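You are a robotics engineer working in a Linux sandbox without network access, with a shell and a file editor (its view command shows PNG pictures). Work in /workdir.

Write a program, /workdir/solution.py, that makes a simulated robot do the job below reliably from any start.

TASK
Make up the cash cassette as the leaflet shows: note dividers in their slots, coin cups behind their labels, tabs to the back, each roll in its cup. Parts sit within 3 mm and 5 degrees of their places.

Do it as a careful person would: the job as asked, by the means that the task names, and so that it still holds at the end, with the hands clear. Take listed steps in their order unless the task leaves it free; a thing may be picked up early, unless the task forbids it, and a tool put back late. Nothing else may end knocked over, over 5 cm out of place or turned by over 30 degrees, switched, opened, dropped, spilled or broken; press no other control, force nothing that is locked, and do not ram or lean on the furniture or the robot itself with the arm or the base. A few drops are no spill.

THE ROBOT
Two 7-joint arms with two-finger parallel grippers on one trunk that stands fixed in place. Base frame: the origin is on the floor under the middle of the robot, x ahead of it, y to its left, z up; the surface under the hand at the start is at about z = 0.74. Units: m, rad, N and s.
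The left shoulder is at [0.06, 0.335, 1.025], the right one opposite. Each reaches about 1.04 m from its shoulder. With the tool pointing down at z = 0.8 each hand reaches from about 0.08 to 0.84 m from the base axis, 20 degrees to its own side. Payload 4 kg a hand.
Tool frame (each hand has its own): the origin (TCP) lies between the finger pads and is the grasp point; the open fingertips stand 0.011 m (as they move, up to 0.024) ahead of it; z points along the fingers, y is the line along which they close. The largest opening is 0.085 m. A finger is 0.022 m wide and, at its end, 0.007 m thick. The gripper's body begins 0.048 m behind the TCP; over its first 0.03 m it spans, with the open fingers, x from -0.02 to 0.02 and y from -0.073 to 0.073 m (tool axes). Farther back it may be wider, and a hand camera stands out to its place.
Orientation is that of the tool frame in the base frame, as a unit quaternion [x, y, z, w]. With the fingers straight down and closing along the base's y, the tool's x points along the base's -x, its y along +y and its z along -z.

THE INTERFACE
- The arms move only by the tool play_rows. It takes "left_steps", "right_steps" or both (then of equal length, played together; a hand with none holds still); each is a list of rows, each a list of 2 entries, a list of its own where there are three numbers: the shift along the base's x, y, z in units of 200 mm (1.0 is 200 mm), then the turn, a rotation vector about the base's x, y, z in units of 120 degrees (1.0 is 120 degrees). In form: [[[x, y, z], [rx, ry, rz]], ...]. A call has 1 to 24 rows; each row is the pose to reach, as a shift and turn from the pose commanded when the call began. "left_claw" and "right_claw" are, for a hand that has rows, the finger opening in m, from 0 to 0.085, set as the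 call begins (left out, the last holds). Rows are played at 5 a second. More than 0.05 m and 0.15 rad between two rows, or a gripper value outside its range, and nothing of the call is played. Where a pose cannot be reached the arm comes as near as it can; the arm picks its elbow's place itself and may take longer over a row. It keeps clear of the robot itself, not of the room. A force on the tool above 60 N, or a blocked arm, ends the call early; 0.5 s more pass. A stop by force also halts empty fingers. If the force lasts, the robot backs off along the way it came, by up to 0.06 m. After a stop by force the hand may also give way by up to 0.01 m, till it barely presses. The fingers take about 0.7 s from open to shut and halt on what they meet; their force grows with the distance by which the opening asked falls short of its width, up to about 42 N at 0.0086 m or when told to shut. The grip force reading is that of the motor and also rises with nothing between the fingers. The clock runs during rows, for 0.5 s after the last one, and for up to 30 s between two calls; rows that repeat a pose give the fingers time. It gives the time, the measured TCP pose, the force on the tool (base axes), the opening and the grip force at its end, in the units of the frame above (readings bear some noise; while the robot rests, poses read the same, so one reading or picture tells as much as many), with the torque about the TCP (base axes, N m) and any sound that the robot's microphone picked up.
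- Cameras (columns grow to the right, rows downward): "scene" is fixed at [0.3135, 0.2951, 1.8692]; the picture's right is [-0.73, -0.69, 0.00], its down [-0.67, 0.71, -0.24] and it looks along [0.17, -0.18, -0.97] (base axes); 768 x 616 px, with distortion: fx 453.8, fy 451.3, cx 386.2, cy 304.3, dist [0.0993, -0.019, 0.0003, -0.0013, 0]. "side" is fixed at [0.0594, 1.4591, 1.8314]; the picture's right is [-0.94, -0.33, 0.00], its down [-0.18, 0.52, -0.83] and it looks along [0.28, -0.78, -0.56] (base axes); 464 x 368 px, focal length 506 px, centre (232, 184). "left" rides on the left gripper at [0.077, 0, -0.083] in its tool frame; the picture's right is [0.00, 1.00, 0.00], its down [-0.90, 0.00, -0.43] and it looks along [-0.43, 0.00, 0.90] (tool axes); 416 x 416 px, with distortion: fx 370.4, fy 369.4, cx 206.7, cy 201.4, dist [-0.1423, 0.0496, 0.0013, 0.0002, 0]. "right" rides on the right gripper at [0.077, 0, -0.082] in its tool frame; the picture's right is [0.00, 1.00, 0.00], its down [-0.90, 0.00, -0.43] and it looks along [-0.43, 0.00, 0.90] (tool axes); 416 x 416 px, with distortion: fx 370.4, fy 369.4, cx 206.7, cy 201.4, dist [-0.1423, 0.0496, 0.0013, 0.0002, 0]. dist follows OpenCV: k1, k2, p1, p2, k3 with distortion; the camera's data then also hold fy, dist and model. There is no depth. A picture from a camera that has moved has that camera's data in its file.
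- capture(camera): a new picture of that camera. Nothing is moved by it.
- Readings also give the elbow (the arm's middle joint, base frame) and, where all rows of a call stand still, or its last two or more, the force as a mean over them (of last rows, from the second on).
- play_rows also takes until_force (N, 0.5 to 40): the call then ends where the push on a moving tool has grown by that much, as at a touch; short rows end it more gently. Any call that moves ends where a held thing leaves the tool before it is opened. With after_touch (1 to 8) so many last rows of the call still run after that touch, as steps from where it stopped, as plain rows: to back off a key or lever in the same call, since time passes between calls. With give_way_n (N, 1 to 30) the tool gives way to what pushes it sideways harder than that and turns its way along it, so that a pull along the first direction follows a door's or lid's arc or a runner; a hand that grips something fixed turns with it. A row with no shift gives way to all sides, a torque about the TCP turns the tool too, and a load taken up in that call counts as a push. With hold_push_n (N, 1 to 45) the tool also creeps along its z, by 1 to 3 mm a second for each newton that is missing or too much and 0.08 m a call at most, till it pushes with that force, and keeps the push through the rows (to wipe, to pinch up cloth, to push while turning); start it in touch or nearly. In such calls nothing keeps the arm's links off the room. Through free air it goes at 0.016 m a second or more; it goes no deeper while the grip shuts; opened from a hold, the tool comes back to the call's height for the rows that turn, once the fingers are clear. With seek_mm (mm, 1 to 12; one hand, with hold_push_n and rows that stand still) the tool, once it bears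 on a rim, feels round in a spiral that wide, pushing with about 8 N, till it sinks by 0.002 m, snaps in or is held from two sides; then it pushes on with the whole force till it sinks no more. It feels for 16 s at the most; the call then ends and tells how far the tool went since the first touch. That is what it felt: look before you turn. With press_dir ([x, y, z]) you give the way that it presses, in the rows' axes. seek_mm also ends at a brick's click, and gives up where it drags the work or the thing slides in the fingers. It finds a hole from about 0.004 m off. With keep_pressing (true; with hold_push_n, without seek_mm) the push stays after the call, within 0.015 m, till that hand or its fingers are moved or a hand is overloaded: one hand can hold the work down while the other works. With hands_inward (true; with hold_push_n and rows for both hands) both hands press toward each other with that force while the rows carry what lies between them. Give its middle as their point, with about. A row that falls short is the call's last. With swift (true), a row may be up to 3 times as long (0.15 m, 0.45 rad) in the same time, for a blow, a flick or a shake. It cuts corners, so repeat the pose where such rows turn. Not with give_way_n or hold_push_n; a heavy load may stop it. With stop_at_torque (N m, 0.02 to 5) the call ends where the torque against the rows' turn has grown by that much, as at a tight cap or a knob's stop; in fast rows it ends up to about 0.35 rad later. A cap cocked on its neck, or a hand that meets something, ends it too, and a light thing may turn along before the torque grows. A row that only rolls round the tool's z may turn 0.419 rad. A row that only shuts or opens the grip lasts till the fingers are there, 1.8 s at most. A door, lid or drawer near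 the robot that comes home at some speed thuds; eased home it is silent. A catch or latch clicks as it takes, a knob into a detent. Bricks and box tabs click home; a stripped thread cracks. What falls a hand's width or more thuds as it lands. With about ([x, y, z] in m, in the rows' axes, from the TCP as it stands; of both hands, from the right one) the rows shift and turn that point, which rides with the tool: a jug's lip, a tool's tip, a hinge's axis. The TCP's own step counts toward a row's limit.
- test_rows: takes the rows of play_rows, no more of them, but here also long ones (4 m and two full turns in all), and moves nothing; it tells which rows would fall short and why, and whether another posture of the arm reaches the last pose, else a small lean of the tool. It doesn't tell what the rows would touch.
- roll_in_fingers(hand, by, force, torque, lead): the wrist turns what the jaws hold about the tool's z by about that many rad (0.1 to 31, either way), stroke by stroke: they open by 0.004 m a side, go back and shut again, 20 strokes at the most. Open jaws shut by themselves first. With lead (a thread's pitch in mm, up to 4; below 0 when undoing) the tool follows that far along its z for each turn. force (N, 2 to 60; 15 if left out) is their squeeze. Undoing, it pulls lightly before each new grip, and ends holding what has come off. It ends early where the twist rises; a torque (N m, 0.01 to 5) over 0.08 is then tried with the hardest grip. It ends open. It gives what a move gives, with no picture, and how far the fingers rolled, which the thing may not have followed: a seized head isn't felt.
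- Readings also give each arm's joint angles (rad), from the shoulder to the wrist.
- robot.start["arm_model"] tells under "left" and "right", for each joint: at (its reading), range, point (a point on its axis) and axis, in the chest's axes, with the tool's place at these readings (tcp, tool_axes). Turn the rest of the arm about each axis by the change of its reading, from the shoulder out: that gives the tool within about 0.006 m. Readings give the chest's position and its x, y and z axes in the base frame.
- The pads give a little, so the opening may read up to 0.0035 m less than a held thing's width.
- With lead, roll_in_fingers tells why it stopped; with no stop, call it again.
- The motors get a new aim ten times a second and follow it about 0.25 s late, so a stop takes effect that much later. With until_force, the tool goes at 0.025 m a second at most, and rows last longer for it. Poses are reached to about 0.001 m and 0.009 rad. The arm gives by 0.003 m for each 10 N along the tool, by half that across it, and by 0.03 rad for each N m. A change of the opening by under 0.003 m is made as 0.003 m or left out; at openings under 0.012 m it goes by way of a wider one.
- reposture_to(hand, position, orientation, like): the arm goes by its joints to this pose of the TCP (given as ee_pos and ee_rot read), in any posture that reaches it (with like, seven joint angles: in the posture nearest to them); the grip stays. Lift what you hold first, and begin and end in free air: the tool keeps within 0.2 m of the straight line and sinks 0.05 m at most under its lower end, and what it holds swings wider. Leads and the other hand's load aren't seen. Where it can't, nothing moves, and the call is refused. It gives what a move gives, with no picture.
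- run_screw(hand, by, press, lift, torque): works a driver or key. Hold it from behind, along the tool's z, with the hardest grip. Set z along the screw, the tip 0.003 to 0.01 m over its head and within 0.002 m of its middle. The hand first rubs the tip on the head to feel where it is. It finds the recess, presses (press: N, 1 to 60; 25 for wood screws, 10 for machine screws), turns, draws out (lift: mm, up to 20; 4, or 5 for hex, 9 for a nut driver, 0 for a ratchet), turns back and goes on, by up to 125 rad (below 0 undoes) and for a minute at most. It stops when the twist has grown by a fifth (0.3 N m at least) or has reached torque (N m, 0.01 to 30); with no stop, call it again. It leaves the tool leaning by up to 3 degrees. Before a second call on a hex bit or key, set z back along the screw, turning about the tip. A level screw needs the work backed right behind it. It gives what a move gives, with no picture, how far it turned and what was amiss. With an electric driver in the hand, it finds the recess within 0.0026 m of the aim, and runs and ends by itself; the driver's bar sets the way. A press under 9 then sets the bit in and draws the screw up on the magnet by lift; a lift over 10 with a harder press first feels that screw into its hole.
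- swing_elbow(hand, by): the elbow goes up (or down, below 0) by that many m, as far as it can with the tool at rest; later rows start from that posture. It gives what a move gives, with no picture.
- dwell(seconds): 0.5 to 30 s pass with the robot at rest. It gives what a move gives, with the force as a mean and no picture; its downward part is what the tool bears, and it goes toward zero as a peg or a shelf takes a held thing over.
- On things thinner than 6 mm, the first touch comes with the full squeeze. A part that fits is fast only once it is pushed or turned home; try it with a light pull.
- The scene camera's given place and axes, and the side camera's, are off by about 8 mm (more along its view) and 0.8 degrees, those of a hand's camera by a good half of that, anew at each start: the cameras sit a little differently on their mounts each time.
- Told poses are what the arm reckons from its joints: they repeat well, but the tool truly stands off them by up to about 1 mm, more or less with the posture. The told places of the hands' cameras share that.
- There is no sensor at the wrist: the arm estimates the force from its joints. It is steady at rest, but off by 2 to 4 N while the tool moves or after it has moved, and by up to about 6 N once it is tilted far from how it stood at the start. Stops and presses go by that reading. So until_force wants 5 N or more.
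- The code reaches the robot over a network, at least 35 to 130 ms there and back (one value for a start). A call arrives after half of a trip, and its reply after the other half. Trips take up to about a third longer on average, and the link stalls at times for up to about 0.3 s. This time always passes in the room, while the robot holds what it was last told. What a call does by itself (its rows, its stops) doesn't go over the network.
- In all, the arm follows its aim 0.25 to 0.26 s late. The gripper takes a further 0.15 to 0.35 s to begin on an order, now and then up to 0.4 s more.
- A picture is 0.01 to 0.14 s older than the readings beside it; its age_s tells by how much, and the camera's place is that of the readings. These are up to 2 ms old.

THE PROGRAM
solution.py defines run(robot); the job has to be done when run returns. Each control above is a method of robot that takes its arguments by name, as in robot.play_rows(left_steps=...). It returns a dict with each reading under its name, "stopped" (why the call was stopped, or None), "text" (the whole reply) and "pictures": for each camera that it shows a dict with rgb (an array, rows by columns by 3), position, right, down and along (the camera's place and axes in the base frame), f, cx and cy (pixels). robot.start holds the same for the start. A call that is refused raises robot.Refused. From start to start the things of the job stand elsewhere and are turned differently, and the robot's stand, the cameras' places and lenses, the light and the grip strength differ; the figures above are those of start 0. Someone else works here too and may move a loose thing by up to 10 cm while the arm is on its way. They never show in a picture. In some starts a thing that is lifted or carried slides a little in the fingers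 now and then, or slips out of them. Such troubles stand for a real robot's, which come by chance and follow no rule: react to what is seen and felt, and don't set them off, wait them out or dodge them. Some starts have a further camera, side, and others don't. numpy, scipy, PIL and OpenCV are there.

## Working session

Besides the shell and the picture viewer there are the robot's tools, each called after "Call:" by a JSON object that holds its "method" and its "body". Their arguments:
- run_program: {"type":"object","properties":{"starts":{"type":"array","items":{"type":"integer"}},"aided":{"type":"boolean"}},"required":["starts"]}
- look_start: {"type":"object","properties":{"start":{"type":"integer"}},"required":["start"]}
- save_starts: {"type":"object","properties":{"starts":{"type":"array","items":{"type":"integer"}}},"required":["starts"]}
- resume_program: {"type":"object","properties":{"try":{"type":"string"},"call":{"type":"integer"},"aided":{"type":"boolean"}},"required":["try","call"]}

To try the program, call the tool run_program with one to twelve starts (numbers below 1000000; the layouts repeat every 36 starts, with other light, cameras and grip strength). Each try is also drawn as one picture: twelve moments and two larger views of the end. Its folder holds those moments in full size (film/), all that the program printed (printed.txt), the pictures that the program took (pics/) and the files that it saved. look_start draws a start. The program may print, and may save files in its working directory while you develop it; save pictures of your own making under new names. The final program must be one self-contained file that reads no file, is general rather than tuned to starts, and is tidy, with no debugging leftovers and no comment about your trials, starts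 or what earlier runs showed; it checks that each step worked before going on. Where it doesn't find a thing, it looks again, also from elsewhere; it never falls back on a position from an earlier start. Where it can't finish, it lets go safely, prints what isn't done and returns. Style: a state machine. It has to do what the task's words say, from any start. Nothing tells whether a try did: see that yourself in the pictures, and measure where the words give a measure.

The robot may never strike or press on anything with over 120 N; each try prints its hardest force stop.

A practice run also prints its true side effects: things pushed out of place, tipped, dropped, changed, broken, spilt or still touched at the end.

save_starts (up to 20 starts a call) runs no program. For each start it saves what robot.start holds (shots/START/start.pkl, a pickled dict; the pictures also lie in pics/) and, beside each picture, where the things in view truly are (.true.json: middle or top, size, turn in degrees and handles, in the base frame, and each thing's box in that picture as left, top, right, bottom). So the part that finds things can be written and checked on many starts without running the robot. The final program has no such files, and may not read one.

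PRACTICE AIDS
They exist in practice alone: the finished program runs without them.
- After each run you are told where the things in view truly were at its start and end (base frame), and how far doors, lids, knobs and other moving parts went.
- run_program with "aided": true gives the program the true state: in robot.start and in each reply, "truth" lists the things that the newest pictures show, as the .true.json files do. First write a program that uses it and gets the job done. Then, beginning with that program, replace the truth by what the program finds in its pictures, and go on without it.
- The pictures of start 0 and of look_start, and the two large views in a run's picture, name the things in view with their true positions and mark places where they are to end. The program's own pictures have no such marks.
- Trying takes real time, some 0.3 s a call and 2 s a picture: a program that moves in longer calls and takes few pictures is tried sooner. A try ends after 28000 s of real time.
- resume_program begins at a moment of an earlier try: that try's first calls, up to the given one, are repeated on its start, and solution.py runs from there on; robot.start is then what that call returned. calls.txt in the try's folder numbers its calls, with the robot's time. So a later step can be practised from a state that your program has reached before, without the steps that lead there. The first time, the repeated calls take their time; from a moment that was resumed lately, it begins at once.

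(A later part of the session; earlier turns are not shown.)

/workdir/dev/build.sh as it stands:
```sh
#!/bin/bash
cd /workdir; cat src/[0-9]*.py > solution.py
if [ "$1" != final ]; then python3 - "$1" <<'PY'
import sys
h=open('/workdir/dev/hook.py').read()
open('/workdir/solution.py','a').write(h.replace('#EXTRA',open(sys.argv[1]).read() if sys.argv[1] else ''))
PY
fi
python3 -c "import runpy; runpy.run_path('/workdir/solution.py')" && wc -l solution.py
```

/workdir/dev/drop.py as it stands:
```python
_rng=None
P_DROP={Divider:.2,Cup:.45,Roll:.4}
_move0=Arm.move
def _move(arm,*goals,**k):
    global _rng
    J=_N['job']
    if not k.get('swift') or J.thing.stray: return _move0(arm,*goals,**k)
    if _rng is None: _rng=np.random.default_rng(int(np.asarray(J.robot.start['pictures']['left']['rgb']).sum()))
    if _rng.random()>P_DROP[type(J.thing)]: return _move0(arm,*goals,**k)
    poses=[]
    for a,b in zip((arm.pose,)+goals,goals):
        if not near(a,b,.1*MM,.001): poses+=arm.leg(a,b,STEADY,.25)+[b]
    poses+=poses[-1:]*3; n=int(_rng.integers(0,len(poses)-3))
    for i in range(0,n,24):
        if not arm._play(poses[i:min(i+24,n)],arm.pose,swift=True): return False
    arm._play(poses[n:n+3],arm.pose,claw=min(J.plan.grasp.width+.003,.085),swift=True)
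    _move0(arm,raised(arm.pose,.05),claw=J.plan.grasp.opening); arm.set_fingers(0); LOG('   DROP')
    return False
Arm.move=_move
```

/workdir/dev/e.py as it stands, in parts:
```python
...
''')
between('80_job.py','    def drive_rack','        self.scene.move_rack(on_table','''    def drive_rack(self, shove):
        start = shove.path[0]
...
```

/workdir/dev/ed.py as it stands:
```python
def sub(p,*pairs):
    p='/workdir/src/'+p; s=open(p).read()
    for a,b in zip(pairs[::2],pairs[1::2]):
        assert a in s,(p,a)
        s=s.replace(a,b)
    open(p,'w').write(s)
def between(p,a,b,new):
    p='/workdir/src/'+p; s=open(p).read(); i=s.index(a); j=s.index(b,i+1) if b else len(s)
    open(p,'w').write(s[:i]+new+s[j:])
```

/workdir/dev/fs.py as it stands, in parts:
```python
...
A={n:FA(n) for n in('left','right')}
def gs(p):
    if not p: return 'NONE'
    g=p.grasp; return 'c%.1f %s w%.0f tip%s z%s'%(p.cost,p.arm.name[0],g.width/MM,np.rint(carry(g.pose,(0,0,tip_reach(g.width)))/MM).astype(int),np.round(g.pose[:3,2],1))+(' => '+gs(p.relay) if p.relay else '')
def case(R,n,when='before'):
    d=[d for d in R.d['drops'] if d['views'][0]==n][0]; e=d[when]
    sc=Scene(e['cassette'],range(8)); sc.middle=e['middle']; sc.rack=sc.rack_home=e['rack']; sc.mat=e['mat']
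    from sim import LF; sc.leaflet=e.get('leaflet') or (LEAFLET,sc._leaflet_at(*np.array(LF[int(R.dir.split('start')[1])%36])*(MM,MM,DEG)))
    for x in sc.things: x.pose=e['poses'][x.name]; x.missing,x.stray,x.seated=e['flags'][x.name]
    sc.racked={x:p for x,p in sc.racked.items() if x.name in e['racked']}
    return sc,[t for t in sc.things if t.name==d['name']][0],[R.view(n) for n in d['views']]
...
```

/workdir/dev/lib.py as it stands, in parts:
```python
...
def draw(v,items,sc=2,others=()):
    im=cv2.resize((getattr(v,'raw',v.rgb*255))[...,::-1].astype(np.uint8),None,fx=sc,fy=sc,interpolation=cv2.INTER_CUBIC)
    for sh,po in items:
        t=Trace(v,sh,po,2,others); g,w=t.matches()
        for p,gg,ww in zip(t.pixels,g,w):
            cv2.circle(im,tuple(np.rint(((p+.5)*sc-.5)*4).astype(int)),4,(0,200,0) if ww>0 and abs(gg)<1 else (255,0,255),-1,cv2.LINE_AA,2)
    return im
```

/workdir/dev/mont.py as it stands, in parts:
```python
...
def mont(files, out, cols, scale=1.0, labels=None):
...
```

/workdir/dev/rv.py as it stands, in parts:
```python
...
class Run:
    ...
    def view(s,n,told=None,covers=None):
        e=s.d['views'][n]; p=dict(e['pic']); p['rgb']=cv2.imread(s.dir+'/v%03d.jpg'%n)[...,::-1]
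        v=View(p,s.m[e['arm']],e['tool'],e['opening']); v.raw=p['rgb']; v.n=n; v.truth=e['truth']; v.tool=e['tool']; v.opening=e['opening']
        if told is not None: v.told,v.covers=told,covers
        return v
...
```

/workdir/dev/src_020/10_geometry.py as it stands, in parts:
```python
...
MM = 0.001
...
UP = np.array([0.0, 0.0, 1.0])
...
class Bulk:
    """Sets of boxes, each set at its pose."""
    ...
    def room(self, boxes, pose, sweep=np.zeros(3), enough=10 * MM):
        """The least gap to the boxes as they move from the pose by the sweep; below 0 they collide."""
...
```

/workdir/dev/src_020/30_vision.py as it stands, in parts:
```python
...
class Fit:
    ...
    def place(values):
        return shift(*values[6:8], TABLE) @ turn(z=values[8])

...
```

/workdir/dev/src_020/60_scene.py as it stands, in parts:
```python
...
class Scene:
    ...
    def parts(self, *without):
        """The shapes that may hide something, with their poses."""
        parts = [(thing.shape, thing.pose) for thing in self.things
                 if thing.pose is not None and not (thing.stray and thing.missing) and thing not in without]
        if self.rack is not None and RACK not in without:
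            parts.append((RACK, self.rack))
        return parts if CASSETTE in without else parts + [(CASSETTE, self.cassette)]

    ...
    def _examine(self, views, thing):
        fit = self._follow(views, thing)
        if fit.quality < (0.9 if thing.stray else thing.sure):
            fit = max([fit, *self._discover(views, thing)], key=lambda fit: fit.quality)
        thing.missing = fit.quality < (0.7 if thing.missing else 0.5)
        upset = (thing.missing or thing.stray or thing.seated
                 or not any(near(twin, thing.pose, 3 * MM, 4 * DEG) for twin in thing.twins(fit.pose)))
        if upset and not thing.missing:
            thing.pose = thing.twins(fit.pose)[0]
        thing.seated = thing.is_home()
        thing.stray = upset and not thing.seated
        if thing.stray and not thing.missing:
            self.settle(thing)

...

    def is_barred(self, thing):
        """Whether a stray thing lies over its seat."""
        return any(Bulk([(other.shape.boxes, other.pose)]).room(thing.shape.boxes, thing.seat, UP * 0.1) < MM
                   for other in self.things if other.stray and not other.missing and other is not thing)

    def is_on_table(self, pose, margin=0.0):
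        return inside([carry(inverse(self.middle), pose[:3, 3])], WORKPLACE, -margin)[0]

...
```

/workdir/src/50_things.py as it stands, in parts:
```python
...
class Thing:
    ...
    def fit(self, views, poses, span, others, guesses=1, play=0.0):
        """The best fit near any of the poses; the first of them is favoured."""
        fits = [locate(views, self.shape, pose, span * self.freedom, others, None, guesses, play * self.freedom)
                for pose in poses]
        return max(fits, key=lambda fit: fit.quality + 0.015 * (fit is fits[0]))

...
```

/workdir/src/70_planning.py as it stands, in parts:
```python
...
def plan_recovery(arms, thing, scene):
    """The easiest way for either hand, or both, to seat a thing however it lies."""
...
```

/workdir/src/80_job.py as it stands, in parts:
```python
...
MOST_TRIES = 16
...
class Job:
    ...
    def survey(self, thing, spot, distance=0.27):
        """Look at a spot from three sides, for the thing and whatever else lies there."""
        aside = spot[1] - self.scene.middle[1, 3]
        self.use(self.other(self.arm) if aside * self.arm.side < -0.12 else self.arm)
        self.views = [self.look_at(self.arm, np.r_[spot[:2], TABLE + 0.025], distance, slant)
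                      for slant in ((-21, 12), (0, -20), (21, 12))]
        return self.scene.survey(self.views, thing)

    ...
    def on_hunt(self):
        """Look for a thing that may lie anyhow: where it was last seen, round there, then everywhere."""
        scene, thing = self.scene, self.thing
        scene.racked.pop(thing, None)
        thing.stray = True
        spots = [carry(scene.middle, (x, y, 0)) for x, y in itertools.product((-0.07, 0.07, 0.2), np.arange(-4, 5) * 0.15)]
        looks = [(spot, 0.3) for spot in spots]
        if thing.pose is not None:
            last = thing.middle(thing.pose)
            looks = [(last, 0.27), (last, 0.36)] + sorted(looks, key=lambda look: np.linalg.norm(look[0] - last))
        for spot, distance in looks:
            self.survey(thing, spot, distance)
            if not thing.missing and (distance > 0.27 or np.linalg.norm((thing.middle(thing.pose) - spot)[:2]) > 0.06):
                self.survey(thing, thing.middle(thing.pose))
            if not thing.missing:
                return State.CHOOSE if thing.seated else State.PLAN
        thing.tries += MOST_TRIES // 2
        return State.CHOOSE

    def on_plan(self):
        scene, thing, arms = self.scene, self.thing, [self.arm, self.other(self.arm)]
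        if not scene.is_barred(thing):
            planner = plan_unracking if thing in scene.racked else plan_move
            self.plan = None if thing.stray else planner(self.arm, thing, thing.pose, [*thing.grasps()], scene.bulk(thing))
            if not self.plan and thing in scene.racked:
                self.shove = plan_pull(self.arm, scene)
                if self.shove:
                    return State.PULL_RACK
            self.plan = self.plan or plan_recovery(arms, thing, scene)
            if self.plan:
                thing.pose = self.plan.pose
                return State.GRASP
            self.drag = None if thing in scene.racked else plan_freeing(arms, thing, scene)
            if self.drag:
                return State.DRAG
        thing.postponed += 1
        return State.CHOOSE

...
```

```bash
cd /workdir/dev; X='anchor|fingers|WEAK' W=135 ./lg 025_start266 '10 CT CUP try 1' '' | head -32; echo; X='anchor|fingers|WEAK|STOP' W=135 ./lg 025_start277 '10 CT CUP try 1' '50 CT CUP'
```

```text
10 CT CUP try 1 #224 t545
 fit v81 q0.97 s0.86 tint1.00 d [0.8 -0.5 0. 0. 0. -0.] err[0.4 -0.2 0.] yaw0 tilt0
 plan>GRASP #227 l w2 tip[0 -19 13] z[0. 0. -1.] cost0.4
 DROP
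 carry>SET_DOWN #236 F[-1.8 -0.7 -1.9] w0.0
 set_down>CHOOSE #238 
10 CT CUP try 2 #238 t573
 survey v83 10 ct cup stray [-76. 57. 63.] up[-0.1 0.5 0.9] q0.98 err[-0. 0. -0.4]
 survey v83 5 ct cup MISSING
 hunt>PLAN #244 cpu74.8 
 plan>GRASP #244 l w2 tip[54 0 29] z[0. 0. -1.] cost1.4
 grasp>CHOOSE #250 
5 CT CUP try 3 #250 t627
 survey v87 5 ct cup MISSING
 survey v90 5 ct cup MISSING
 survey v93 5 ct cup MISSING
 survey v96 5 ct cup MISSING
 survey v99 5 ct cup seated q0.83 err[0.9 -1.3 -0.8]
 survey v102 5 ct cup MISSING
 survey v105 5 ct cup seated q0.91 err[-0.1 -0.4 -0.8]
 survey v108 5 ct cup MISSING
 reposture left
 survey v111 5 ct cup MISSING
 survey v114 5 ct cup MISSING
 survey v117 5 ct cup MISSING
 survey v120 5 ct cup MISSING
 survey v123 5 ct cup MISSING
 survey v126 5 ct cup MISSING
 survey v129 5 ct cup MISSING
 survey v132 5 ct cup MISSING
 reposture left
 survey v135 5 ct cup MISSING

10 CT CUP try 1 #199 t456
 fit v74 q0.99 s0.93 tint1.00 d [0.3 -0.2 0. 0. 0. 0.] err[0.3 0. 0.] yaw-0 tilt0
 plan>GRASP #202 l w2 tip[0 -19 13] z[0. 0. -1.] cost0.5
 DROP
 carry>SET_DOWN #211 F[-1. -1. -1.2] w0.0
 set_down>CHOOSE #213 
10 CT CUP try 2 #213 t484
 survey v76 10 ct cup seated q0.99 err[0.4 -0.1 -0.2]
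 hunt>CHOOSE #219 cpu44.0 
20 CT CUP try 1 #219 t491
 fit v79 q0.99 s0.93 tint1.00 d [-0. 0.4 0. 0. 0. 0.] err[1. 0.3 0.] yaw-0 tilt0
 plan>GRASP #221 l w2 tip[0 -19 15] z[0.1 0. -1.] cost0.7
 DROP
 carry>SET_DOWN #231 F[0.1 0.5 -0.9] w0.0
 set_down>CHOOSE #233 
20 CT CUP try 2 #233 t548
 survey v81 20 ct cup stray [-69. 29. 76.] up[0.2 -0. 1.] q0.92 err[0.4 -0.4 0.2]
 survey v81 10 ct cup MISSING
 hunt>PLAN #239 cpu70.6 
 plan>GRASP #239 l w2 tip[0 19 13] z[0. 0. -1.] cost0.5
 carry>ALIGN #245 F[-0.4 -0.2 -0.8] w2.9
 fit v86 q0.95 s0.90 tint1.00 d [0.1 0. 0.6 0.3 -0. -0.] err[0.7 0.3 0.5] yaw-0 tilt0
 fit v88 q0.98 s0.87 tint1.00 d [-0.2 -0.2 0. 0.1 0.1 -0.1] err[-0. 0.1 -0.1] yaw-0 tilt0
 feel stop: off [-0.2 -0.7 15.3] F [-0.4 -0.1 1.2] w 2.9
 lower>ALIGN #254 F[0.3 0.3 -2.8] w2.9
 fit v90 q0.92 s0.87 tint1.00 d [-0.2 0.2 0.1 -0. 0.1 0.] err[0.6 0.1 0.7] yaw-0 tilt0
 fit v92 q0.98 s0.87 tint0.99 d [0.4 0.4 0.7 0.1 -0.1 -0.2] err[0.7 0.3 0.6] yaw-0 tilt0
 feel stop: off [0.5 -0.4 13.4] F [0.4 -0.9 2.7] w 2.9
 lower>ALIGN #262 F[-0.7 -0.7 -1.] w2.9
 fit v94 q0.97 s0.87 tint1.00 d [-0.3 -0.2 -0.5 0.2 0.1 0.1] err[0.5 -0.6 1.1] yaw-0 tilt0
 fit v96 q0.97 s0.87 tint1.00 d [0.2 -0.1 -0. -0.3 0.1 -0.1] err[0.4 -0.2 0.2] yaw-0 tilt0
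 feel stop: off [0.1 -0.8 13.4] F [-0.3 -0.1 2.3] w 2.9
 lower>ALIGN #270 F[0. -0.7 -0.6] w2.9
 fit v98 q0.98 s0.87 tint1.00 d [-0.4 -0.7 -0.6 -0. -0.2 0.3] err[0.2 -0.6 -0.1] yaw0 tilt0
 fit v100 q0.98 s0.87 tint1.00 d [0.3 0.5 0.7 -0. 0.1 -0.1] err[0.1 -0.3 0.4] yaw-0 tilt0
 feel stop: off [0.4 -1.1 13.8] F [-0.1 0. 1.7] w 2.9
 lower>ALIGN #278 F[-0.1 0.2 -0.5] w2.9
 fit v102 q0.95 s0.87 tint1.00 d [0. -0.1 -0.6 0.1 -0.1 0.1] err[0.2 0.2 -0.4] yaw0 tilt0
 fit v104 q0.97 s0.87 tint0.93 d [0. -0.4 0.5 -0.1 0.1 0.] err[-0.2 -0.5 -0.3] yaw-0 tilt0
 feel stop: off [0.5 -0.4 14.2] F [-0.2 -1.2 1.1] w 2.9
 lower>ALIGN #286 F[-0.4 -1.2 0.1] w2.9
 fit v106 q0.97 s0.87 tint1.00 d [0.1 0.3 0.3 0.1 0. -0.2] err[-0.1 -0.3 0.2] yaw-0 tilt0
 fit v108 q0.99 s0.87 tint0.98 d [-0.3 0.3 -0.5 0.1 -0. 0.1] err[-0.1 -0.6 0.2] yaw-0 tilt0
 feel stop: off [0.7 -0.2 8.8] F [0. -1.4 0.3] w 2.9
 lower>SET_DOWN #293 F[0. -1.4 0.3] w2.9
 feel stop: off [-0.5 0.1 18.9] F [-0.3 -1.4 -0.3] w 2.9
 set_down>CHOOSE #296 
10 CT CUP try 3 #296 t670
 survey v109 10 ct cup seated q0.98 err[0.6 -0.5 0.2]
 survey v109 20 ct cup seated q0.97 err[-0.2 -0.5 0.3]
 hunt>CHOOSE #303 cpu47.5 
```

```bash
cd /workdir/dev; python3 - <<'E'
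from ed import *
sub('60_scene.py',"""        thing.missing = fit.quality < (0.7 if thing.missing else 0.5)
""","""        missing = fit.quality < (0.7 if thing.missing else 0.5)
        if missing and not thing.stray and self._may_be_hidden(thing):
            return
        thing.missing = missing
""")
between('60_scene.py','    def is_barred','    def is_on_table','''    def is_covered(self, thing, pose):
        """Whether a stray thing lies over that place."""
        return any(Bulk([(other.shape.boxes, other.pose)]).room(thing.shape.boxes, pose, UP * 0.1) < MM
                   for other in self.things if other.stray and not other.missing and other is not thing)

    def _may_be_hidden(self, thing):
        return self.is_covered(thing, thing.pose) or any(other.stray and other.missing for other in self.things)

''')
sub('80_job.py',"scene.is_barred(thing)","scene.is_covered(thing, thing.seat)","""        thing.tries += MOST_TRIES // 2
""","""        thing.tries += MOST_TRIES // 2
        thing.postponed += 1
""")
E
grep -n is_barred *.py ../src/*; grep -A8 "plan>GRASP #244" ../runs/025_start266/log.txt | cut -c1-160; sed -n 244,251p ../runs/025_start266/calls.txt; cat > t.py <<'E'
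from fs import *
R=Run('025_start266'); sc,t,V=case(R,83,'after')
ims=[draw(v,[(t.shape,t.pose)],1,sc.parts(t)) for v in V+[R.view(86)]]+[draw(R.view(n),[],1) for n in (87,88,89)]
mont(ims,'/workdir/view/a.png',4,.9)
E
python3 t.py
```

```text
 plan>GRASP #244 cpu0.5 l w2 tip[54  0 29] z[ 0.  0. -1.] cost1.4
   fingers 0: w 7.2 f 25 F [ 3.2 -0.3 -1.7]
   fingers 13: w 13.1 f 0 F [ 0.   0.3 -0.9]
 grasp>CHOOSE #250 cpu0.3 
5 CT CUP try 3 #250 t627
   anchor v87 q0.82 [-0.2  0.1 -0.7  0.1  0.2  0. ]
   survey v87 5 ct cup MISSING
   anchor v90 q0.86 [-0.2  0.2 -0.5 -0.   0.1  0.1]
   survey v90 5 ct cup MISSING
244 579.4 s capture
245 613.9 s play_rows
246 614.0 s capture
247 617.7 s play_rows
248 623.5 s play_rows
249 625.0 s play_rows
250 627.2 s play_rows
251 631.5 s play_rows
```

View /workdir/view/a.png

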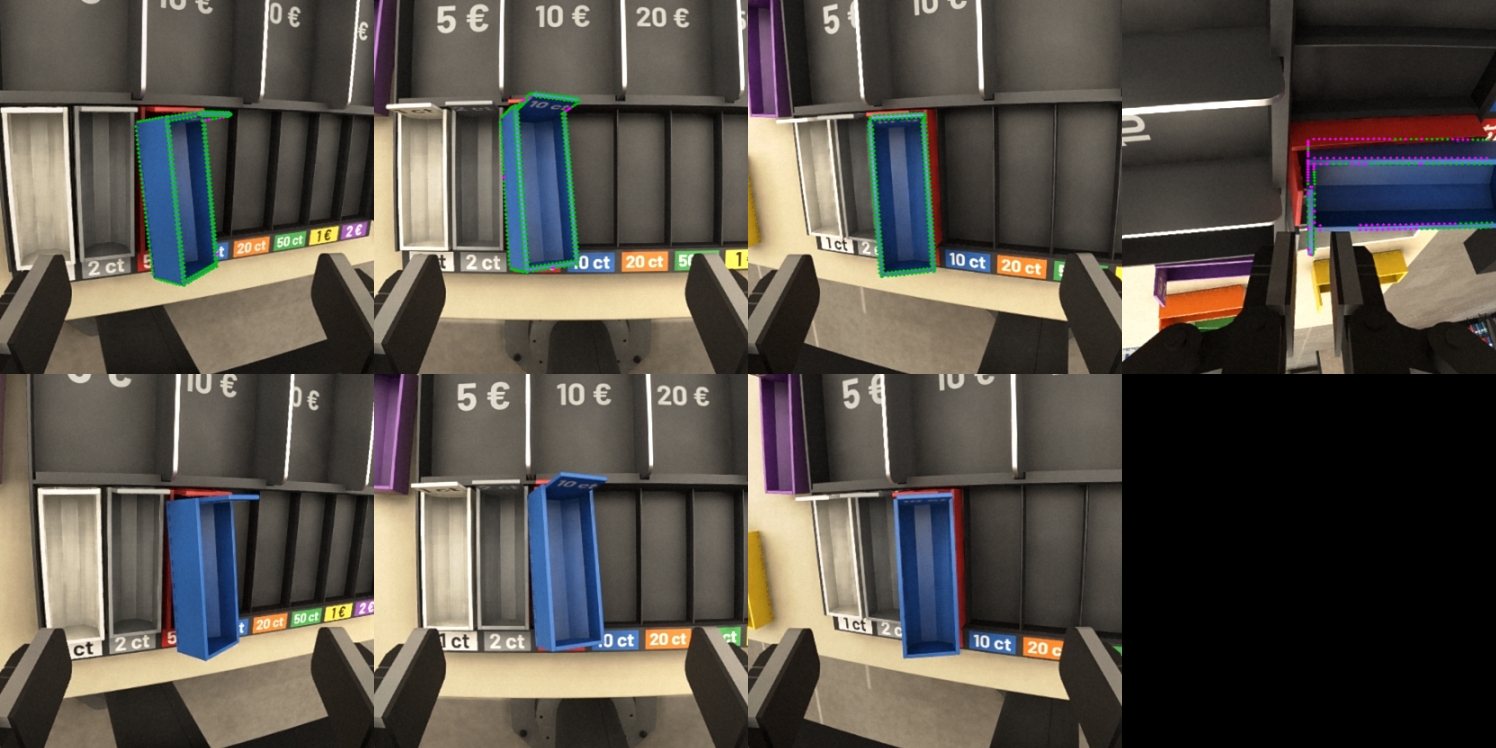

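```bash
cd /workdir/dev; sed -i 's/P_DROP={Divider:.2,Cup:.45,Roll:.4}/P_DROP={Divider:.2,Cup:.45,Roll:.4}/' drop.py; cat > t.py <<'E'
from fs import *
for run,n in (('025_start266',83),('025_start277',81)):
    R=Run(run); sc,t,V=case(R,n,'before'); sc.survey(V,t)
    print([(x.name,x.missing,x.stray,x.seated) for x in sc.things[3:8]])
    print(gs(plan_recovery([A['left'],A['right']],t,sc)))
E
OMP_NUM_THREADS=1 python3 t.py; sed 's/P_DROP={Divider:.2,Cup:.45,Roll:.4}/P_DROP={Divider:.0,Cup:.85,Roll:.6}/; s/n=int(_rng.integers(0,len(poses)-3))/n=int(max(_rng.integers(0,len(poses)-3,2)))/' drop.py > dropc.py; ./build.sh /workdir/dev/dropc.py
```

```text
[('1 ct cup', np.False_, False, True), ('2 ct cup', np.False_, False, True), ('5 ct cup', np.False_, False, True), ('10 ct cup', np.False_, True, False), ('20 ct cup', np.False_, False, False)]
c2.2 l w2 tip[  0 -19  15] z[ 0.1  0.  -1. ]
[('1 ct cup', np.False_, False, True), ('2 ct cup', np.False_, False, True), ('5 ct cup', np.False_, False, True), ('10 ct cup', np.False_, False, True), ('20 ct cup', np.False_, True, False)]
c0.5 l w2 tip[  0 -19  13] z[ 0.  0. -1.]
2403 solution.py
```

Call:
{"method": "run_program", "body": {"starts": [266,278,280,281,284,289,297,307], "aided": true}}

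```text
start 266: the program ran to its end; ended at 1717 s after 694 calls; force stops 0; side effects: none; picture: runs/026_start266/film.png
truly, at the start (base frame, m): note divider middle [0.696, -0.326, 0.769], turned -59.0 degrees; note divider middle [0.724, -0.31, 0.769], turned -59.0 degrees; note divider middle [0.751, -0.294, 0.769], turned -59.0 degrees; one cent cup middle [0.588, 0.298, 0.767], turned -90.0 degrees; two cent cup middle [0.412, 0.461, 0.767], turned -73.0 degrees; five cent cup middle [0.438, 0.374, 0.767], turned -86.0 degrees; ten cent cup middle [0.419, 0.235, 0.767], turned -88.0 degrees; twenty cent cup middle [0.615, 0.374, 0.767], turned -82.0 degrees; fifty cent cup middle [0.602, 0.478, 0.767], turned 63.0 degrees; one euro cup middle [0.421, 0.311, 0.767], turned -89.0 degrees; two euro cup middle [0.57, 0.223, 0.767], turned -90.0 degrees; one cent roll middle [0.415, -0.354, 0.758], turned -90.0 degrees; two cent roll middle [0.527, -0.401, 0.76], turned -90.0 degrees; five cent roll middle [0.526, -0.252, 0.761], turned -90.0 degrees; ten cent roll middle [0.415, -0.302, 0.76], turned -90.0 degrees; twenty cent roll middle [0.527, -0.352, 0.761], turned -90.0 degrees
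truly, at the end (base frame, m): note divider middle [0.597, -0.087, 0.771], turned 0.0 degrees; note divider middle [0.596, 0.001, 0.771], turned 0.0 degrees; note divider middle [0.597, 0.089, 0.771], turned 0.0 degrees; one cent cup middle [0.458, 0.155, 0.774], turned -90.0 degrees; two cent cup middle [0.458, 0.11, 0.774], turned -90.0 degrees; five cent cup middle [0.459, 0.066, 0.774], turned -90.0 degrees; ten cent cup middle [0.458, 0.022, 0.774], turned -90.0 degrees; twenty cent cup middle [0.459, -0.022, 0.774], turned -90.0 degrees; fifty cent cup middle [0.458, -0.066, 0.774], turned -90.0 degrees; one euro cup middle [0.458, -0.11, 0.774], turned -90.0 degrees; two euro cup middle [0.459, -0.154, 0.774], turned -90.0 degrees; one cent roll middle [0.459, 0.154, 0.759], turned -89.0 degrees; two cent roll middle [0.457, 0.11, 0.761], turned -90.0 degrees; five cent roll middle [0.46, 0.066, 0.762], turned -89.0 degrees; ten cent roll middle [0.458, 0.023, 0.761], turned -89.0 degrees; twenty cent roll middle [0.459, -0.022, 0.762], turned -91.0 degrees
The cassette is made up.
t1717 1ctcup:d; 2ctcup:d; 5ctcup:d; 10ctcup:d; 20ctcup:d; 50ctcup:d; 1eurocup:d; 2eurocup:d; 2ctroll:d; 10ctroll:d; 1euroroll:d; 2euroroll:d.m

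start 278: the program ran to its end; ended at 1814 s after 745 calls; force stops 0; side effects: none; picture: runs/026_start278/film.png
truly, at the start (base frame, m): note divider middle [0.684, -0.343, 0.769], turned -58.0 degrees; note divider middle [0.712, -0.327, 0.769], turned -58.0 degrees; note divider middle [0.739, -0.31, 0.769], turned -58.0 degrees; one cent cup middle [0.569, 0.304, 0.767], turned -86.0 degrees; two cent cup middle [0.448, 0.477, 0.767], turned -96.0 degrees; five cent cup middle [0.426, 0.394, 0.767], turned -74.0 degrees; ten cent cup middle [0.416, 0.233, 0.767], turned -104.0 degrees; twenty cent cup middle [0.571, 0.388, 0.767], turned -79.0 degrees; fifty cent cup middle [0.666, 0.456, 0.767], turned 88.0 degrees; one euro cup middle [0.432, 0.312, 0.767], turned -87.0 degrees; two euro cup middle [0.627, 0.227, 0.767], turned -92.0 degrees; one cent roll middle [0.417, -0.35, 0.758], turned -86.0 degrees; two cent roll middle [0.532, -0.39, 0.76], turned -86.0 degrees; five cent roll middle [0.521, -0.241, 0.761], turned -86.0 degrees; ten cent roll middle [0.413, -0.299, 0.76], turned -86.0 degrees; twenty cent roll middle [0.528, -0.341, 0.761], turned -86.0 degrees
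truly, at the end (base frame, m): note divider middle [0.596, -0.087, 0.771], turned 0.0 degrees; note divider middle [0.596, 0.001, 0.771], turned 0.0 degrees; note divider middle [0.596, 0.089, 0.771], turned 0.0 degrees; one cent cup middle [0.458, 0.154, 0.774], turned -90.0 degrees; two cent cup middle [0.458, 0.11, 0.774], turned -90.0 degrees; five cent cup middle [0.458, 0.066, 0.774], turned -90.0 degrees; ten cent cup middle [0.459, 0.023, 0.774], turned -90.0 degrees; twenty cent cup middle [0.458, -0.021, 0.774], turned -90.0 degrees; fifty cent cup middle [0.458, -0.066, 0.774], turned -90.0 degrees; one euro cup middle [0.459, -0.11, 0.774], turned -90.0 degrees; two euro cup middle [0.459, -0.154, 0.774], turned -90.0 degrees; one cent roll middle [0.458, 0.154, 0.759], turned -90.0 degrees; two cent roll middle [0.456, 0.11, 0.761], turned -90.0 degrees; five cent roll middle [0.457, 0.066, 0.762], turned -89.0 degrees; ten cent roll middle [0.457, 0.022, 0.761], turned -92.0 degrees; twenty cent roll middle [0.458, -0.022, 0.762], turned -89.0 degrees
The cassette is made up.
t1814 2ctcup:gd; 10ctcup:dH; 20ctcup:d; 50ctcup:d; 1eurocup:dH; 2eurocup:d; 2ctroll:d; 5ctroll:d; 10ctroll:d.m; 20ctroll:d; 50ctroll:d; 2euroroll:d.m

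start 280: the program ran to its end; ended at 1657 s after 677 calls; force stops 0; side effects: none; picture: runs/026_start280/film.png
truly, at the start (base frame, m): note divider middle [0.792, -0.377, 0.769], turned -60.0 degrees; note divider middle [0.819, -0.361, 0.769], turned -60.0 degrees; note divider middle [0.847, -0.345, 0.769], turned -60.0 degrees; one cent cup middle [0.666, 0.251, 0.767], turned -85.0 degrees; two cent cup middle [0.487, 0.43, 0.767], turned -112.0 degrees; five cent cup middle [0.499, 0.348, 0.767], turned -94.0 degrees; ten cent cup middle [0.485, 0.186, 0.767], turned -97.0 degrees; twenty cent cup middle [0.649, 0.326, 0.767], turned -81.0 degrees; fifty cent cup middle [0.709, 0.419, 0.767], turned -84.0 degrees; one euro cup middle [0.461, 0.273, 0.767], turned -88.0 degrees; two euro cup middle [0.627, 0.187, 0.767], turned -86.0 degrees; one cent roll middle [0.478, -0.416, 0.758], turned -91.0 degrees; two cent roll middle [0.589, -0.467, 0.76], turned -91.0 degrees; five cent roll middle [0.592, -0.317, 0.761], turned -91.0 degrees; ten cent roll middle [0.479, -0.364, 0.76], turned -91.0 degrees; twenty cent roll middle [0.59, -0.417, 0.761], turned -91.0 degrees
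truly, at the end (base frame, m): note divider middle [0.647, -0.137, 0.771], turned 0.0 degrees; note divider middle [0.646, -0.05, 0.771], turned 0.0 degrees; note divider middle [0.646, 0.038, 0.771], turned 0.0 degrees; one cent cup middle [0.508, 0.104, 0.774], turned -90.0 degrees; two cent cup middle [0.508, 0.06, 0.774], turned -90.0 degrees; five cent cup middle [0.508, 0.016, 0.774], turned -90.0 degrees; ten cent cup middle [0.508, -0.028, 0.774], turned -90.0 degrees; twenty cent cup middle [0.508, -0.071, 0.774], turned -90.0 degrees; fifty cent cup middle [0.508, -0.116, 0.774], turned -90.0 degrees; one euro cup middle [0.508, -0.16, 0.774], turned -90.0 degrees; two euro cup middle [0.508, -0.204, 0.774], turned -90.0 degrees; one cent roll middle [0.508, 0.104, 0.759], turned -90.0 degrees; two cent roll middle [0.507, 0.061, 0.761], turned -91.0 degrees; five cent roll middle [0.508, 0.017, 0.762], turned -90.0 degrees; ten cent roll middle [0.507, -0.028, 0.761], turned -90.0 degrees; twenty cent roll middle [0.508, -0.071, 0.762], turned -90.0 degrees
The cassette is made up.
t1657 1ctcup:d.; 2ctcup:d.; 5ctcup:dH; 20ctcup:d.; 50ctcup:d; 2eurocup:d.; 2ctroll:d; 5ctroll:dc.; 10ctroll:d; 20ctroll:d; 1euroroll:d; 2euroroll:d

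start 281: the program ran to its end; ended at 1635 s after 688 calls; force stops 0; side effects: none; picture: runs/026_start281/film.png
truly, at the start (base frame, m): note divider middle [0.758, -0.25, 0.769], turned -63.0 degrees; note divider middle [0.786, -0.236, 0.769], turned -63.0 degrees; note divider middle [0.815, -0.221, 0.769], turned -63.0 degrees; one cent cup middle [0.695, 0.351, 0.767], turned -85.0 degrees; two cent cup middle [0.542, 0.507, 0.767], turned -70.0 degrees; five cent cup middle [0.513, 0.417, 0.767], turned -84.0 degrees; ten cent cup middle [0.518, 0.278, 0.767], turned -97.0 degrees; twenty cent cup middle [0.677, 0.433, 0.767], turned -89.0 degrees; fifty cent cup middle [0.702, 0.515, 0.767], turned -111.0 degrees; one euro cup middle [0.535, 0.352, 0.767], turned -89.0 degrees; two euro cup middle [0.692, 0.279, 0.767], turned -93.0 degrees; one cent roll middle [0.523, -0.292, 0.758], turned -95.0 degrees; two cent roll middle [0.63, -0.351, 0.76], turned -95.0 degrees; five cent roll middle [0.644, -0.202, 0.761], turned -95.0 degrees; ten cent roll middle [0.528, -0.241, 0.76], turned -95.0 degrees; twenty cent roll middle [0.635, -0.302, 0.761], turned -95.0 degrees
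truly, at the end (base frame, m): note divider middle [0.697, -0.038, 0.771], turned 0.0 degrees; note divider middle [0.697, 0.05, 0.771], turned 0.0 degrees; note divider middle [0.696, 0.138, 0.771], turned 0.0 degrees; one cent cup middle [0.558, 0.205, 0.774], turned -90.0 degrees; two cent cup middle [0.558, 0.16, 0.774], turned -90.0 degrees; five cent cup middle [0.558, 0.116, 0.774], turned -90.0 degrees; ten cent cup middle [0.558, 0.072, 0.774], turned -90.0 degrees; twenty cent cup middle [0.558, 0.028, 0.774], turned -90.0 degrees; fifty cent cup middle [0.558, -0.016, 0.774], turned -90.0 degrees; one euro cup middle [0.558, -0.06, 0.774], turned -90.0 degrees; two euro cup middle [0.558, -0.104, 0.774], turned -90.0 degrees; one cent roll middle [0.556, 0.204, 0.759], turned -89.0 degrees; two cent roll middle [0.559, 0.16, 0.761], turned 90.0 degrees; five cent roll middle [0.557, 0.116, 0.762], turned -89.0 degrees; ten cent roll middle [0.558, 0.072, 0.761], turned -89.0 degrees; twenty cent roll middle [0.558, 0.028, 0.762], turned -89.0 degrees
The cassette is made up.
t1635 1ctcup:d; 2ctcup:dH; 20ctcup:d.; 50ctcup:d; 1ctroll:d; 2ctroll:d; 5ctroll:d; 20ctroll:d; 50ctroll:d; 1euroroll:d.mmc.

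start 284: the program ran to its end; ended at 1258 s after 371 calls; force stops 0; side effects: none; picture: runs/026_start284/film.png
truly, at the start (base frame, m): note divider middle [0.695, -0.344, 0.769], turned -82.0 degrees; note divider middle [0.727, -0.34, 0.769], turned -82.0 degrees; note divider middle [0.758, -0.335, 0.769], turned -82.0 degrees; one cent cup middle [0.616, 0.25, 0.767], turned -83.0 degrees; two cent cup middle [0.479, 0.423, 0.767], turned -114.0 degrees; five cent cup middle [0.491, 0.316, 0.767], turned -88.0 degrees; ten cent cup middle [0.467, 0.19, 0.767], turned -93.0 degrees; twenty cent cup middle [0.7, 0.323, 0.767], turned -78.0 degrees; fifty cent cup middle [0.689, 0.423, 0.767], turned -66.0 degrees; one euro cup middle [0.485, 0.252, 0.767], turned -89.0 degrees; two euro cup middle [0.604, 0.183, 0.767], turned -94.0 degrees; one cent roll middle [0.481, -0.394, 0.758], turned -90.0 degrees; two cent roll middle [0.593, -0.442, 0.76], turned -90.0 degrees; five cent roll middle [0.593, -0.293, 0.761], turned -90.0 degrees; ten cent roll middle [0.481, -0.343, 0.76], turned -90.0 degrees; twenty cent roll middle [0.593, -0.393, 0.761], turned -90.0 degrees
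truly, at the end (base frame, m): note divider middle [0.647, -0.138, 0.771], turned -180.0 degrees; note divider middle [0.647, -0.049, 0.771], turned -180.0 degrees; note divider middle [0.647, 0.038, 0.771], turned 0.0 degrees; one cent cup middle [0.508, 0.104, 0.774], turned -90.0 degrees; two cent cup middle [0.493, 0.307, 0.799], turned -115.0 degrees; five cent cup middle [0.491, 0.319, 0.767], turned -86.0 degrees; ten cent cup middle [0.439, 0.201, 0.767], turned -94.0 degrees; twenty cent cup middle [0.7, 0.323, 0.767], turned -78.0 degrees; fifty cent cup middle [0.689, 0.423, 0.767], turned -66.0 degrees; one euro cup middle [0.485, 0.252, 0.767], turned -89.0 degrees; two euro cup middle [0.604, 0.183, 0.767], turned -94.0 degrees; one cent roll middle [0.481, -0.394, 0.758], turned -90.0 degrees; two cent roll middle [0.593, -0.442, 0.76], turned -90.0 degrees; five cent roll middle [0.593, -0.293, 0.761], turned -90.0 degrees; ten cent roll middle [0.481, -0.343, 0.76], turned -90.0 degrees; twenty cent roll middle [0.593, -0.393, 0.761], turned -90.0 degrees
Not done: 1 ct cup, 2 ct cup, 5 ct cup, 10 ct cup, 20 ct cup, 50 ct cup, 1 euro cup, 2 euro cup, 1 ct roll, 2 ct roll, 5 ct roll, 10 ct roll, 20 ct roll, 50 ct roll, 1 euro roll, 2 euro roll
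t1258 1ctcup:d; 2ctcup:dggngggggggggggg

start 289: the program ran to its end; ended at 1780 s after 707 calls; force stops 0; side effects: none; picture: runs/026_start289/film.png
truly, at the start (base frame, m): note divider middle [0.853, -0.315, 0.769], turned -82.0 degrees; note divider middle [0.885, -0.311, 0.769], turned -82.0 degrees; note divider middle [0.917, -0.306, 0.769], turned -82.0 degrees; one cent cup middle [0.738, 0.31, 0.767], turned -88.0 degrees; two cent cup middle [0.599, 0.49, 0.767], turned -80.0 degrees; five cent cup middle [0.598, 0.407, 0.767], turned -79.0 degrees; ten cent cup middle [0.559, 0.219, 0.767], turned -92.0 degrees; twenty cent cup middle [0.841, 0.371, 0.767], turned -86.0 degrees; fifty cent cup middle [0.748, 0.446, 0.767], turned -75.0 degrees; one euro cup middle [0.567, 0.295, 0.767], turned -84.0 degrees; two euro cup middle [0.758, 0.225, 0.767], turned -93.0 degrees; one cent roll middle [0.575, -0.345, 0.758], turned -87.0 degrees; two cent roll middle [0.689, -0.388, 0.76], turned -87.0 degrees; five cent roll middle [0.681, -0.238, 0.761], turned -87.0 degrees; ten cent roll middle [0.572, -0.294, 0.76], turned -87.0 degrees; twenty cent roll middle [0.686, -0.338, 0.761], turned -87.0 degrees
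truly, at the end (base frame, m): note divider middle [0.746, -0.088, 0.771], turned 0.0 degrees; note divider middle [0.746, 0.0, 0.771], turned 0.0 degrees; note divider middle [0.747, 0.088, 0.771], turned 0.0 degrees; one cent cup middle [0.608, 0.154, 0.774], turned -90.0 degrees; two cent cup middle [0.609, 0.11, 0.774], turned -90.0 degrees; five cent cup middle [0.608, 0.066, 0.774], turned -90.0 degrees; ten cent cup middle [0.608, 0.022, 0.774], turned -90.0 degrees; twenty cent cup middle [0.608, -0.022, 0.774], turned -90.0 degrees; fifty cent cup middle [0.608, -0.066, 0.774], turned -90.0 degrees; one euro cup middle [0.608, -0.111, 0.774], turned -90.0 degrees; two euro cup middle [0.608, -0.154, 0.774], turned -90.0 degrees; one cent roll middle [0.606, 0.151, 0.759], turned -90.0 degrees; two cent roll middle [0.61, 0.11, 0.761], turned 91.0 degrees; five cent roll middle [0.608, 0.066, 0.762], turned -91.0 degrees; ten cent roll middle [0.607, 0.021, 0.761], turned -90.0 degrees; twenty cent roll middle [0.606, -0.022, 0.762], turned -92.0 degrees
The cassette is made up.
t1780 rightD:p; 1ctcup:d.; 2ctcup:dd; 10ctcup:d.; 20ctcup:dH; 50ctcup:d.; 1eurocup:d; 2eurocup:d; 2ctroll:d; 10ctroll:d; 50ctroll:d; 1euroroll:d

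start 297: the program ran to its end; ended at 1568 s after 656 calls; force stops 0; side effects: none; picture: runs/026_start297/film.png
truly, at the start (base frame, m): note divider middle [0.782, -0.26, 0.769], turned -85.0 degrees; note divider middle [0.814, -0.257, 0.769], turned -85.0 degrees; note divider middle [0.846, -0.254, 0.769], turned -85.0 degrees; one cent cup middle [0.761, 0.397, 0.767], turned -95.0 degrees; two cent cup middle [0.579, 0.551, 0.767], turned -99.0 degrees; five cent cup middle [0.584, 0.473, 0.767], turned -81.0 degrees; ten cent cup middle [0.574, 0.342, 0.767], turned -92.0 degrees; twenty cent cup middle [0.758, 0.471, 0.767], turned -88.0 degrees; fifty cent cup middle [0.774, 0.557, 0.767], turned -58.0 degrees; one euro cup middle [0.586, 0.403, 0.767], turned -87.0 degrees; two euro cup middle [0.767, 0.329, 0.767], turned -93.0 degrees; one cent roll middle [0.564, -0.233, 0.758], turned -96.0 degrees; two cent roll middle [0.671, -0.292, 0.76], turned -96.0 degrees; five cent roll middle [0.685, -0.143, 0.761], turned -96.0 degrees; ten cent roll middle [0.569, -0.182, 0.76], turned -96.0 degrees; twenty cent roll middle [0.676, -0.243, 0.761], turned -96.0 degrees
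truly, at the end (base frame, m): note divider middle [0.746, 0.012, 0.771], turned 180.0 degrees; note divider middle [0.747, 0.1, 0.771], turned -180.0 degrees; note divider middle [0.747, 0.188, 0.771], turned -180.0 degrees; one cent cup middle [0.608, 0.254, 0.774], turned -90.0 degrees; two cent cup middle [0.608, 0.211, 0.774], turned -90.0 degrees; five cent cup middle [0.608, 0.166, 0.774], turned -90.0 degrees; ten cent cup middle [0.609, 0.122, 0.774], turned -90.0 degrees; twenty cent cup middle [0.608, 0.078, 0.774], turned -90.0 degrees; fifty cent cup middle [0.608, 0.034, 0.774], turned -90.0 degrees; one euro cup middle [0.608, -0.01, 0.774], turned -90.0 degrees; two euro cup middle [0.608, -0.054, 0.774], turned -90.0 degrees; one cent roll middle [0.609, 0.254, 0.759], turned -90.0 degrees; two cent roll middle [0.608, 0.211, 0.761], turned -90.0 degrees; five cent roll middle [0.608, 0.165, 0.762], turned -90.0 degrees; ten cent roll middle [0.608, 0.122, 0.761], turned -89.0 degrees; twenty cent roll middle [0.608, 0.078, 0.762], turned -88.0 degrees
The cassette is made up.
t1568 middleD:p; 1ctcup:d.; 2ctcup:d.; 5ctcup:d.; 10ctcup:d; 20ctcup:d.; 50ctcup:dH; 1eurocup:d; 1ctroll:d; 2ctroll:d; 5ctroll:d; 20ctroll:d; 50ctroll:d

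start 307: the program ran to its end; ended at 1768 s after 753 calls; force stops 0; side effects: none; picture: runs/026_start307/film.png
truly, at the start (base frame, m): note divider middle [0.711, -0.405, 0.769], turned -113.0 degrees; note divider middle [0.74, -0.417, 0.769], turned -113.0 degrees; note divider middle [0.77, -0.43, 0.769], turned -113.0 degrees; one cent cup middle [0.616, 0.202, 0.767], turned -86.0 degrees; two cent cup middle [0.464, 0.357, 0.767], turned -91.0 degrees; five cent cup middle [0.47, 0.28, 0.767], turned -104.0 degrees; ten cent cup middle [0.482, 0.134, 0.767], turned -87.0 degrees; twenty cent cup middle [0.63, 0.272, 0.767], turned -87.0 degrees; fifty cent cup middle [0.678, 0.346, 0.767], turned -101.0 degrees; one euro cup middle [0.486, 0.203, 0.767], turned -94.0 degrees; two euro cup middle [0.643, 0.134, 0.767], turned -95.0 degrees; one cent roll middle [0.463, -0.485, 0.758], turned -93.0 degrees; two cent roll middle [0.572, -0.539, 0.76], turned -93.0 degrees; five cent roll middle [0.58, -0.39, 0.761], turned -93.0 degrees; ten cent roll middle [0.466, -0.434, 0.76], turned -93.0 degrees; twenty cent roll middle [0.575, -0.49, 0.761], turned -93.0 degrees
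truly, at the end (base frame, m): note divider middle [0.647, -0.187, 0.771], turned -180.0 degrees; note divider middle [0.646, -0.1, 0.771], turned 180.0 degrees; note divider middle [0.647, -0.011, 0.771], turned -180.0 degrees; one cent cup middle [0.508, 0.054, 0.774], turned -90.0 degrees; two cent cup middle [0.508, 0.01, 0.774], turned -90.0 degrees; five cent cup middle [0.507, -0.034, 0.774], turned -90.0 degrees; ten cent cup middle [0.508, -0.077, 0.774], turned -90.0 degrees; twenty cent cup middle [0.509, -0.122, 0.774], turned -90.0 degrees; fifty cent cup middle [0.509, -0.166, 0.774], turned -90.0 degrees; one euro cup middle [0.508, -0.21, 0.774], turned -90.0 degrees; two euro cup middle [0.508, -0.254, 0.774], turned -90.0 degrees; one cent roll middle [0.508, 0.055, 0.759], turned 90.0 degrees; two cent roll middle [0.508, 0.011, 0.761], turned -90.0 degrees; five cent roll middle [0.507, -0.034, 0.762], turned -89.0 degrees; ten cent roll middle [0.509, -0.076, 0.761], turned -90.0 degrees; twenty cent roll middle [0.509, -0.123, 0.762], turned -90.0 degrees
The cassette is made up.
t1768 1ctcup:d; 2ctcup:d; 5ctcup:d.; 10ctcup:gd; 20ctcup:d.; 50ctcup:d; 2eurocup:d; 1ctroll:d; 2ctroll:d; 5ctroll:d; 20ctroll:d; 2euroroll:d
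```

```bash
cd /workdir/dev; X='anchor|WEAK|STOP' W=135 ./lg 026_start284 '2 CT CUP try 1' '' | head -50
```

```text
2 CT CUP try 1 #145 t352
 fit v55 q0.97 s0.94 tint0.97 d [-0.4 -0.3 0. 0. 0. 0.] err[0. -0.8 0.] yaw-0 tilt0
 plan>GRASP #148 l w2 tip[0 -19 13] z[0. 0. -1.] cost0.4
 fingers 0: w 2.9 f 22 F [-1. 3.2 0.1]
 fingers 0: w 0.0 f 22 F [-0.4 1. 0.]
 DROP
 carry>SET_DOWN #157 F[-0.4 1. 0.] w0.0
 set_down>CHOOSE #159 
2 CT CUP try 2 #159 t381
 survey v57 2 ct cup stray [-71. 146. 45.] up[-0. -0.8 -0.5] q0.91 err[14.4 -212. -13.7]
 survey v57 5 ct cup MISSING
 survey v60 2 ct cup stray [-71. 141. 46.] up[0. -0.8 -0.5] q0.56 err[15. -216.6 -13.1]
 hunt>PLAN #171 cpu159.8 
 plan>GRASP #171 cpu3.1 l w2 tip[54 -6 44] z[0. 1. -0.3] => r w2 tip[-54 0 16] z[0. -0.1 -1.] cost9.9
 grasp>CHOOSE #173 
2 CT CUP try 3 #173 t458
 survey v64 2 ct cup stray [-71. 141. 45.] up[-0. -0.8 -0.5] q0.60 err[15.4 -216.6 -13.8]
 hunt>PLAN #179 cpu44.3 
 plan>GRASP #179 cpu2.7 l w2 tip[54 -6 44] z[0. 1. -0.3] => r w2 tip[-54 0 16] z[0. -0.1 -1.] cost9.9
 fingers 0: w 0.0 f 22 F [-4.6 0.9 -0.8]
 grasp>CHOOSE #185 
2 CT CUP try 4 #185 t512
 survey v68 2 ct cup stray [-69. 141. 45.] up[0. 0.8 -0.6] q0.62 err[17.4 -216.5 -14.8]
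 hunt>PLAN #191 cpu44.5 
 plan>DRAG #191 cpu4.0 
 reposture left
 feel stop: off [-0.3 15.3 3.8] F [-1.1 -0.4 3.2] w 0.0
 drag>CHOOSE #200 stroke[-0.1 -22. 0.] push
2 CT CUP try 5 #200 t578
 survey v71 2 ct cup stray [-68. 141. 46.] up[0. -0.8 -0.5] q0.59 err[17.6 -216.8 -13.7]
 hunt>PLAN #207 cpu47.2 
 plan>GRASP #207 cpu2.7 l w2 tip[54 -6 44] z[0. 1. -0.] => r w2 tip[-54 0 14] z[0. 0. -1.] cost12.1
 fingers 0: w 0.0 f 22 F [-2.9 -0.2 1.8]
 grasp>CHOOSE #213 
2 CT CUP try 6 #213 t634
 survey v75 2 ct cup stray [-68. 141. 46.] up[-0. -0.8 -0.5] q0.61 err[17.7 -216.9 -13.4]
 hunt>PLAN #219 cpu45.3 
 plan>GRASP #219 cpu2.7 l w2 tip[54 -6 44] z[0. 1. -0.3] => r w2 tip[-54 0 16] z[0. -0.1 -1.] cost13.9
 fingers 0: w 0.0 f 22 F [-3.3 1.7 0.1]
 grasp>CHOOSE #225 
2 CT CUP try 7 #225 t686
 survey v79 2 ct cup stray [-69. 141. 46.] up[-0. -0.8 -0.5] q0.61 err[17.6 -217.1 -13.6]
 hunt>PLAN #231 cpu39.5 
 plan>GRASP #231 cpu2.2 l w2 tip[54 -6 44] z[0. 1. -0.3] => r w2 tip[-54 0 16] z[0. -0.1 -1.] cost15.9
 fingers 0: w 0.0 f 22 F [-3.6 2.6 0.8]
 grasp>CHOOSE #237 
2 CT CUP try 8 #237 t739
 survey v83 2 ct cup stray [-68. 141. 46.] up[-0. -0.8 -0.6] q0.62 err[17.5 -216.8 -14.]
 hunt>PLAN #243 cpu41.7 
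 plan>GRASP #243 cpu2.4 l w2 tip[54 -6 44] z[0. 1. -0.] => r w2 tip[-54 0 14] z[0. 0. -1.] cost18.1
```

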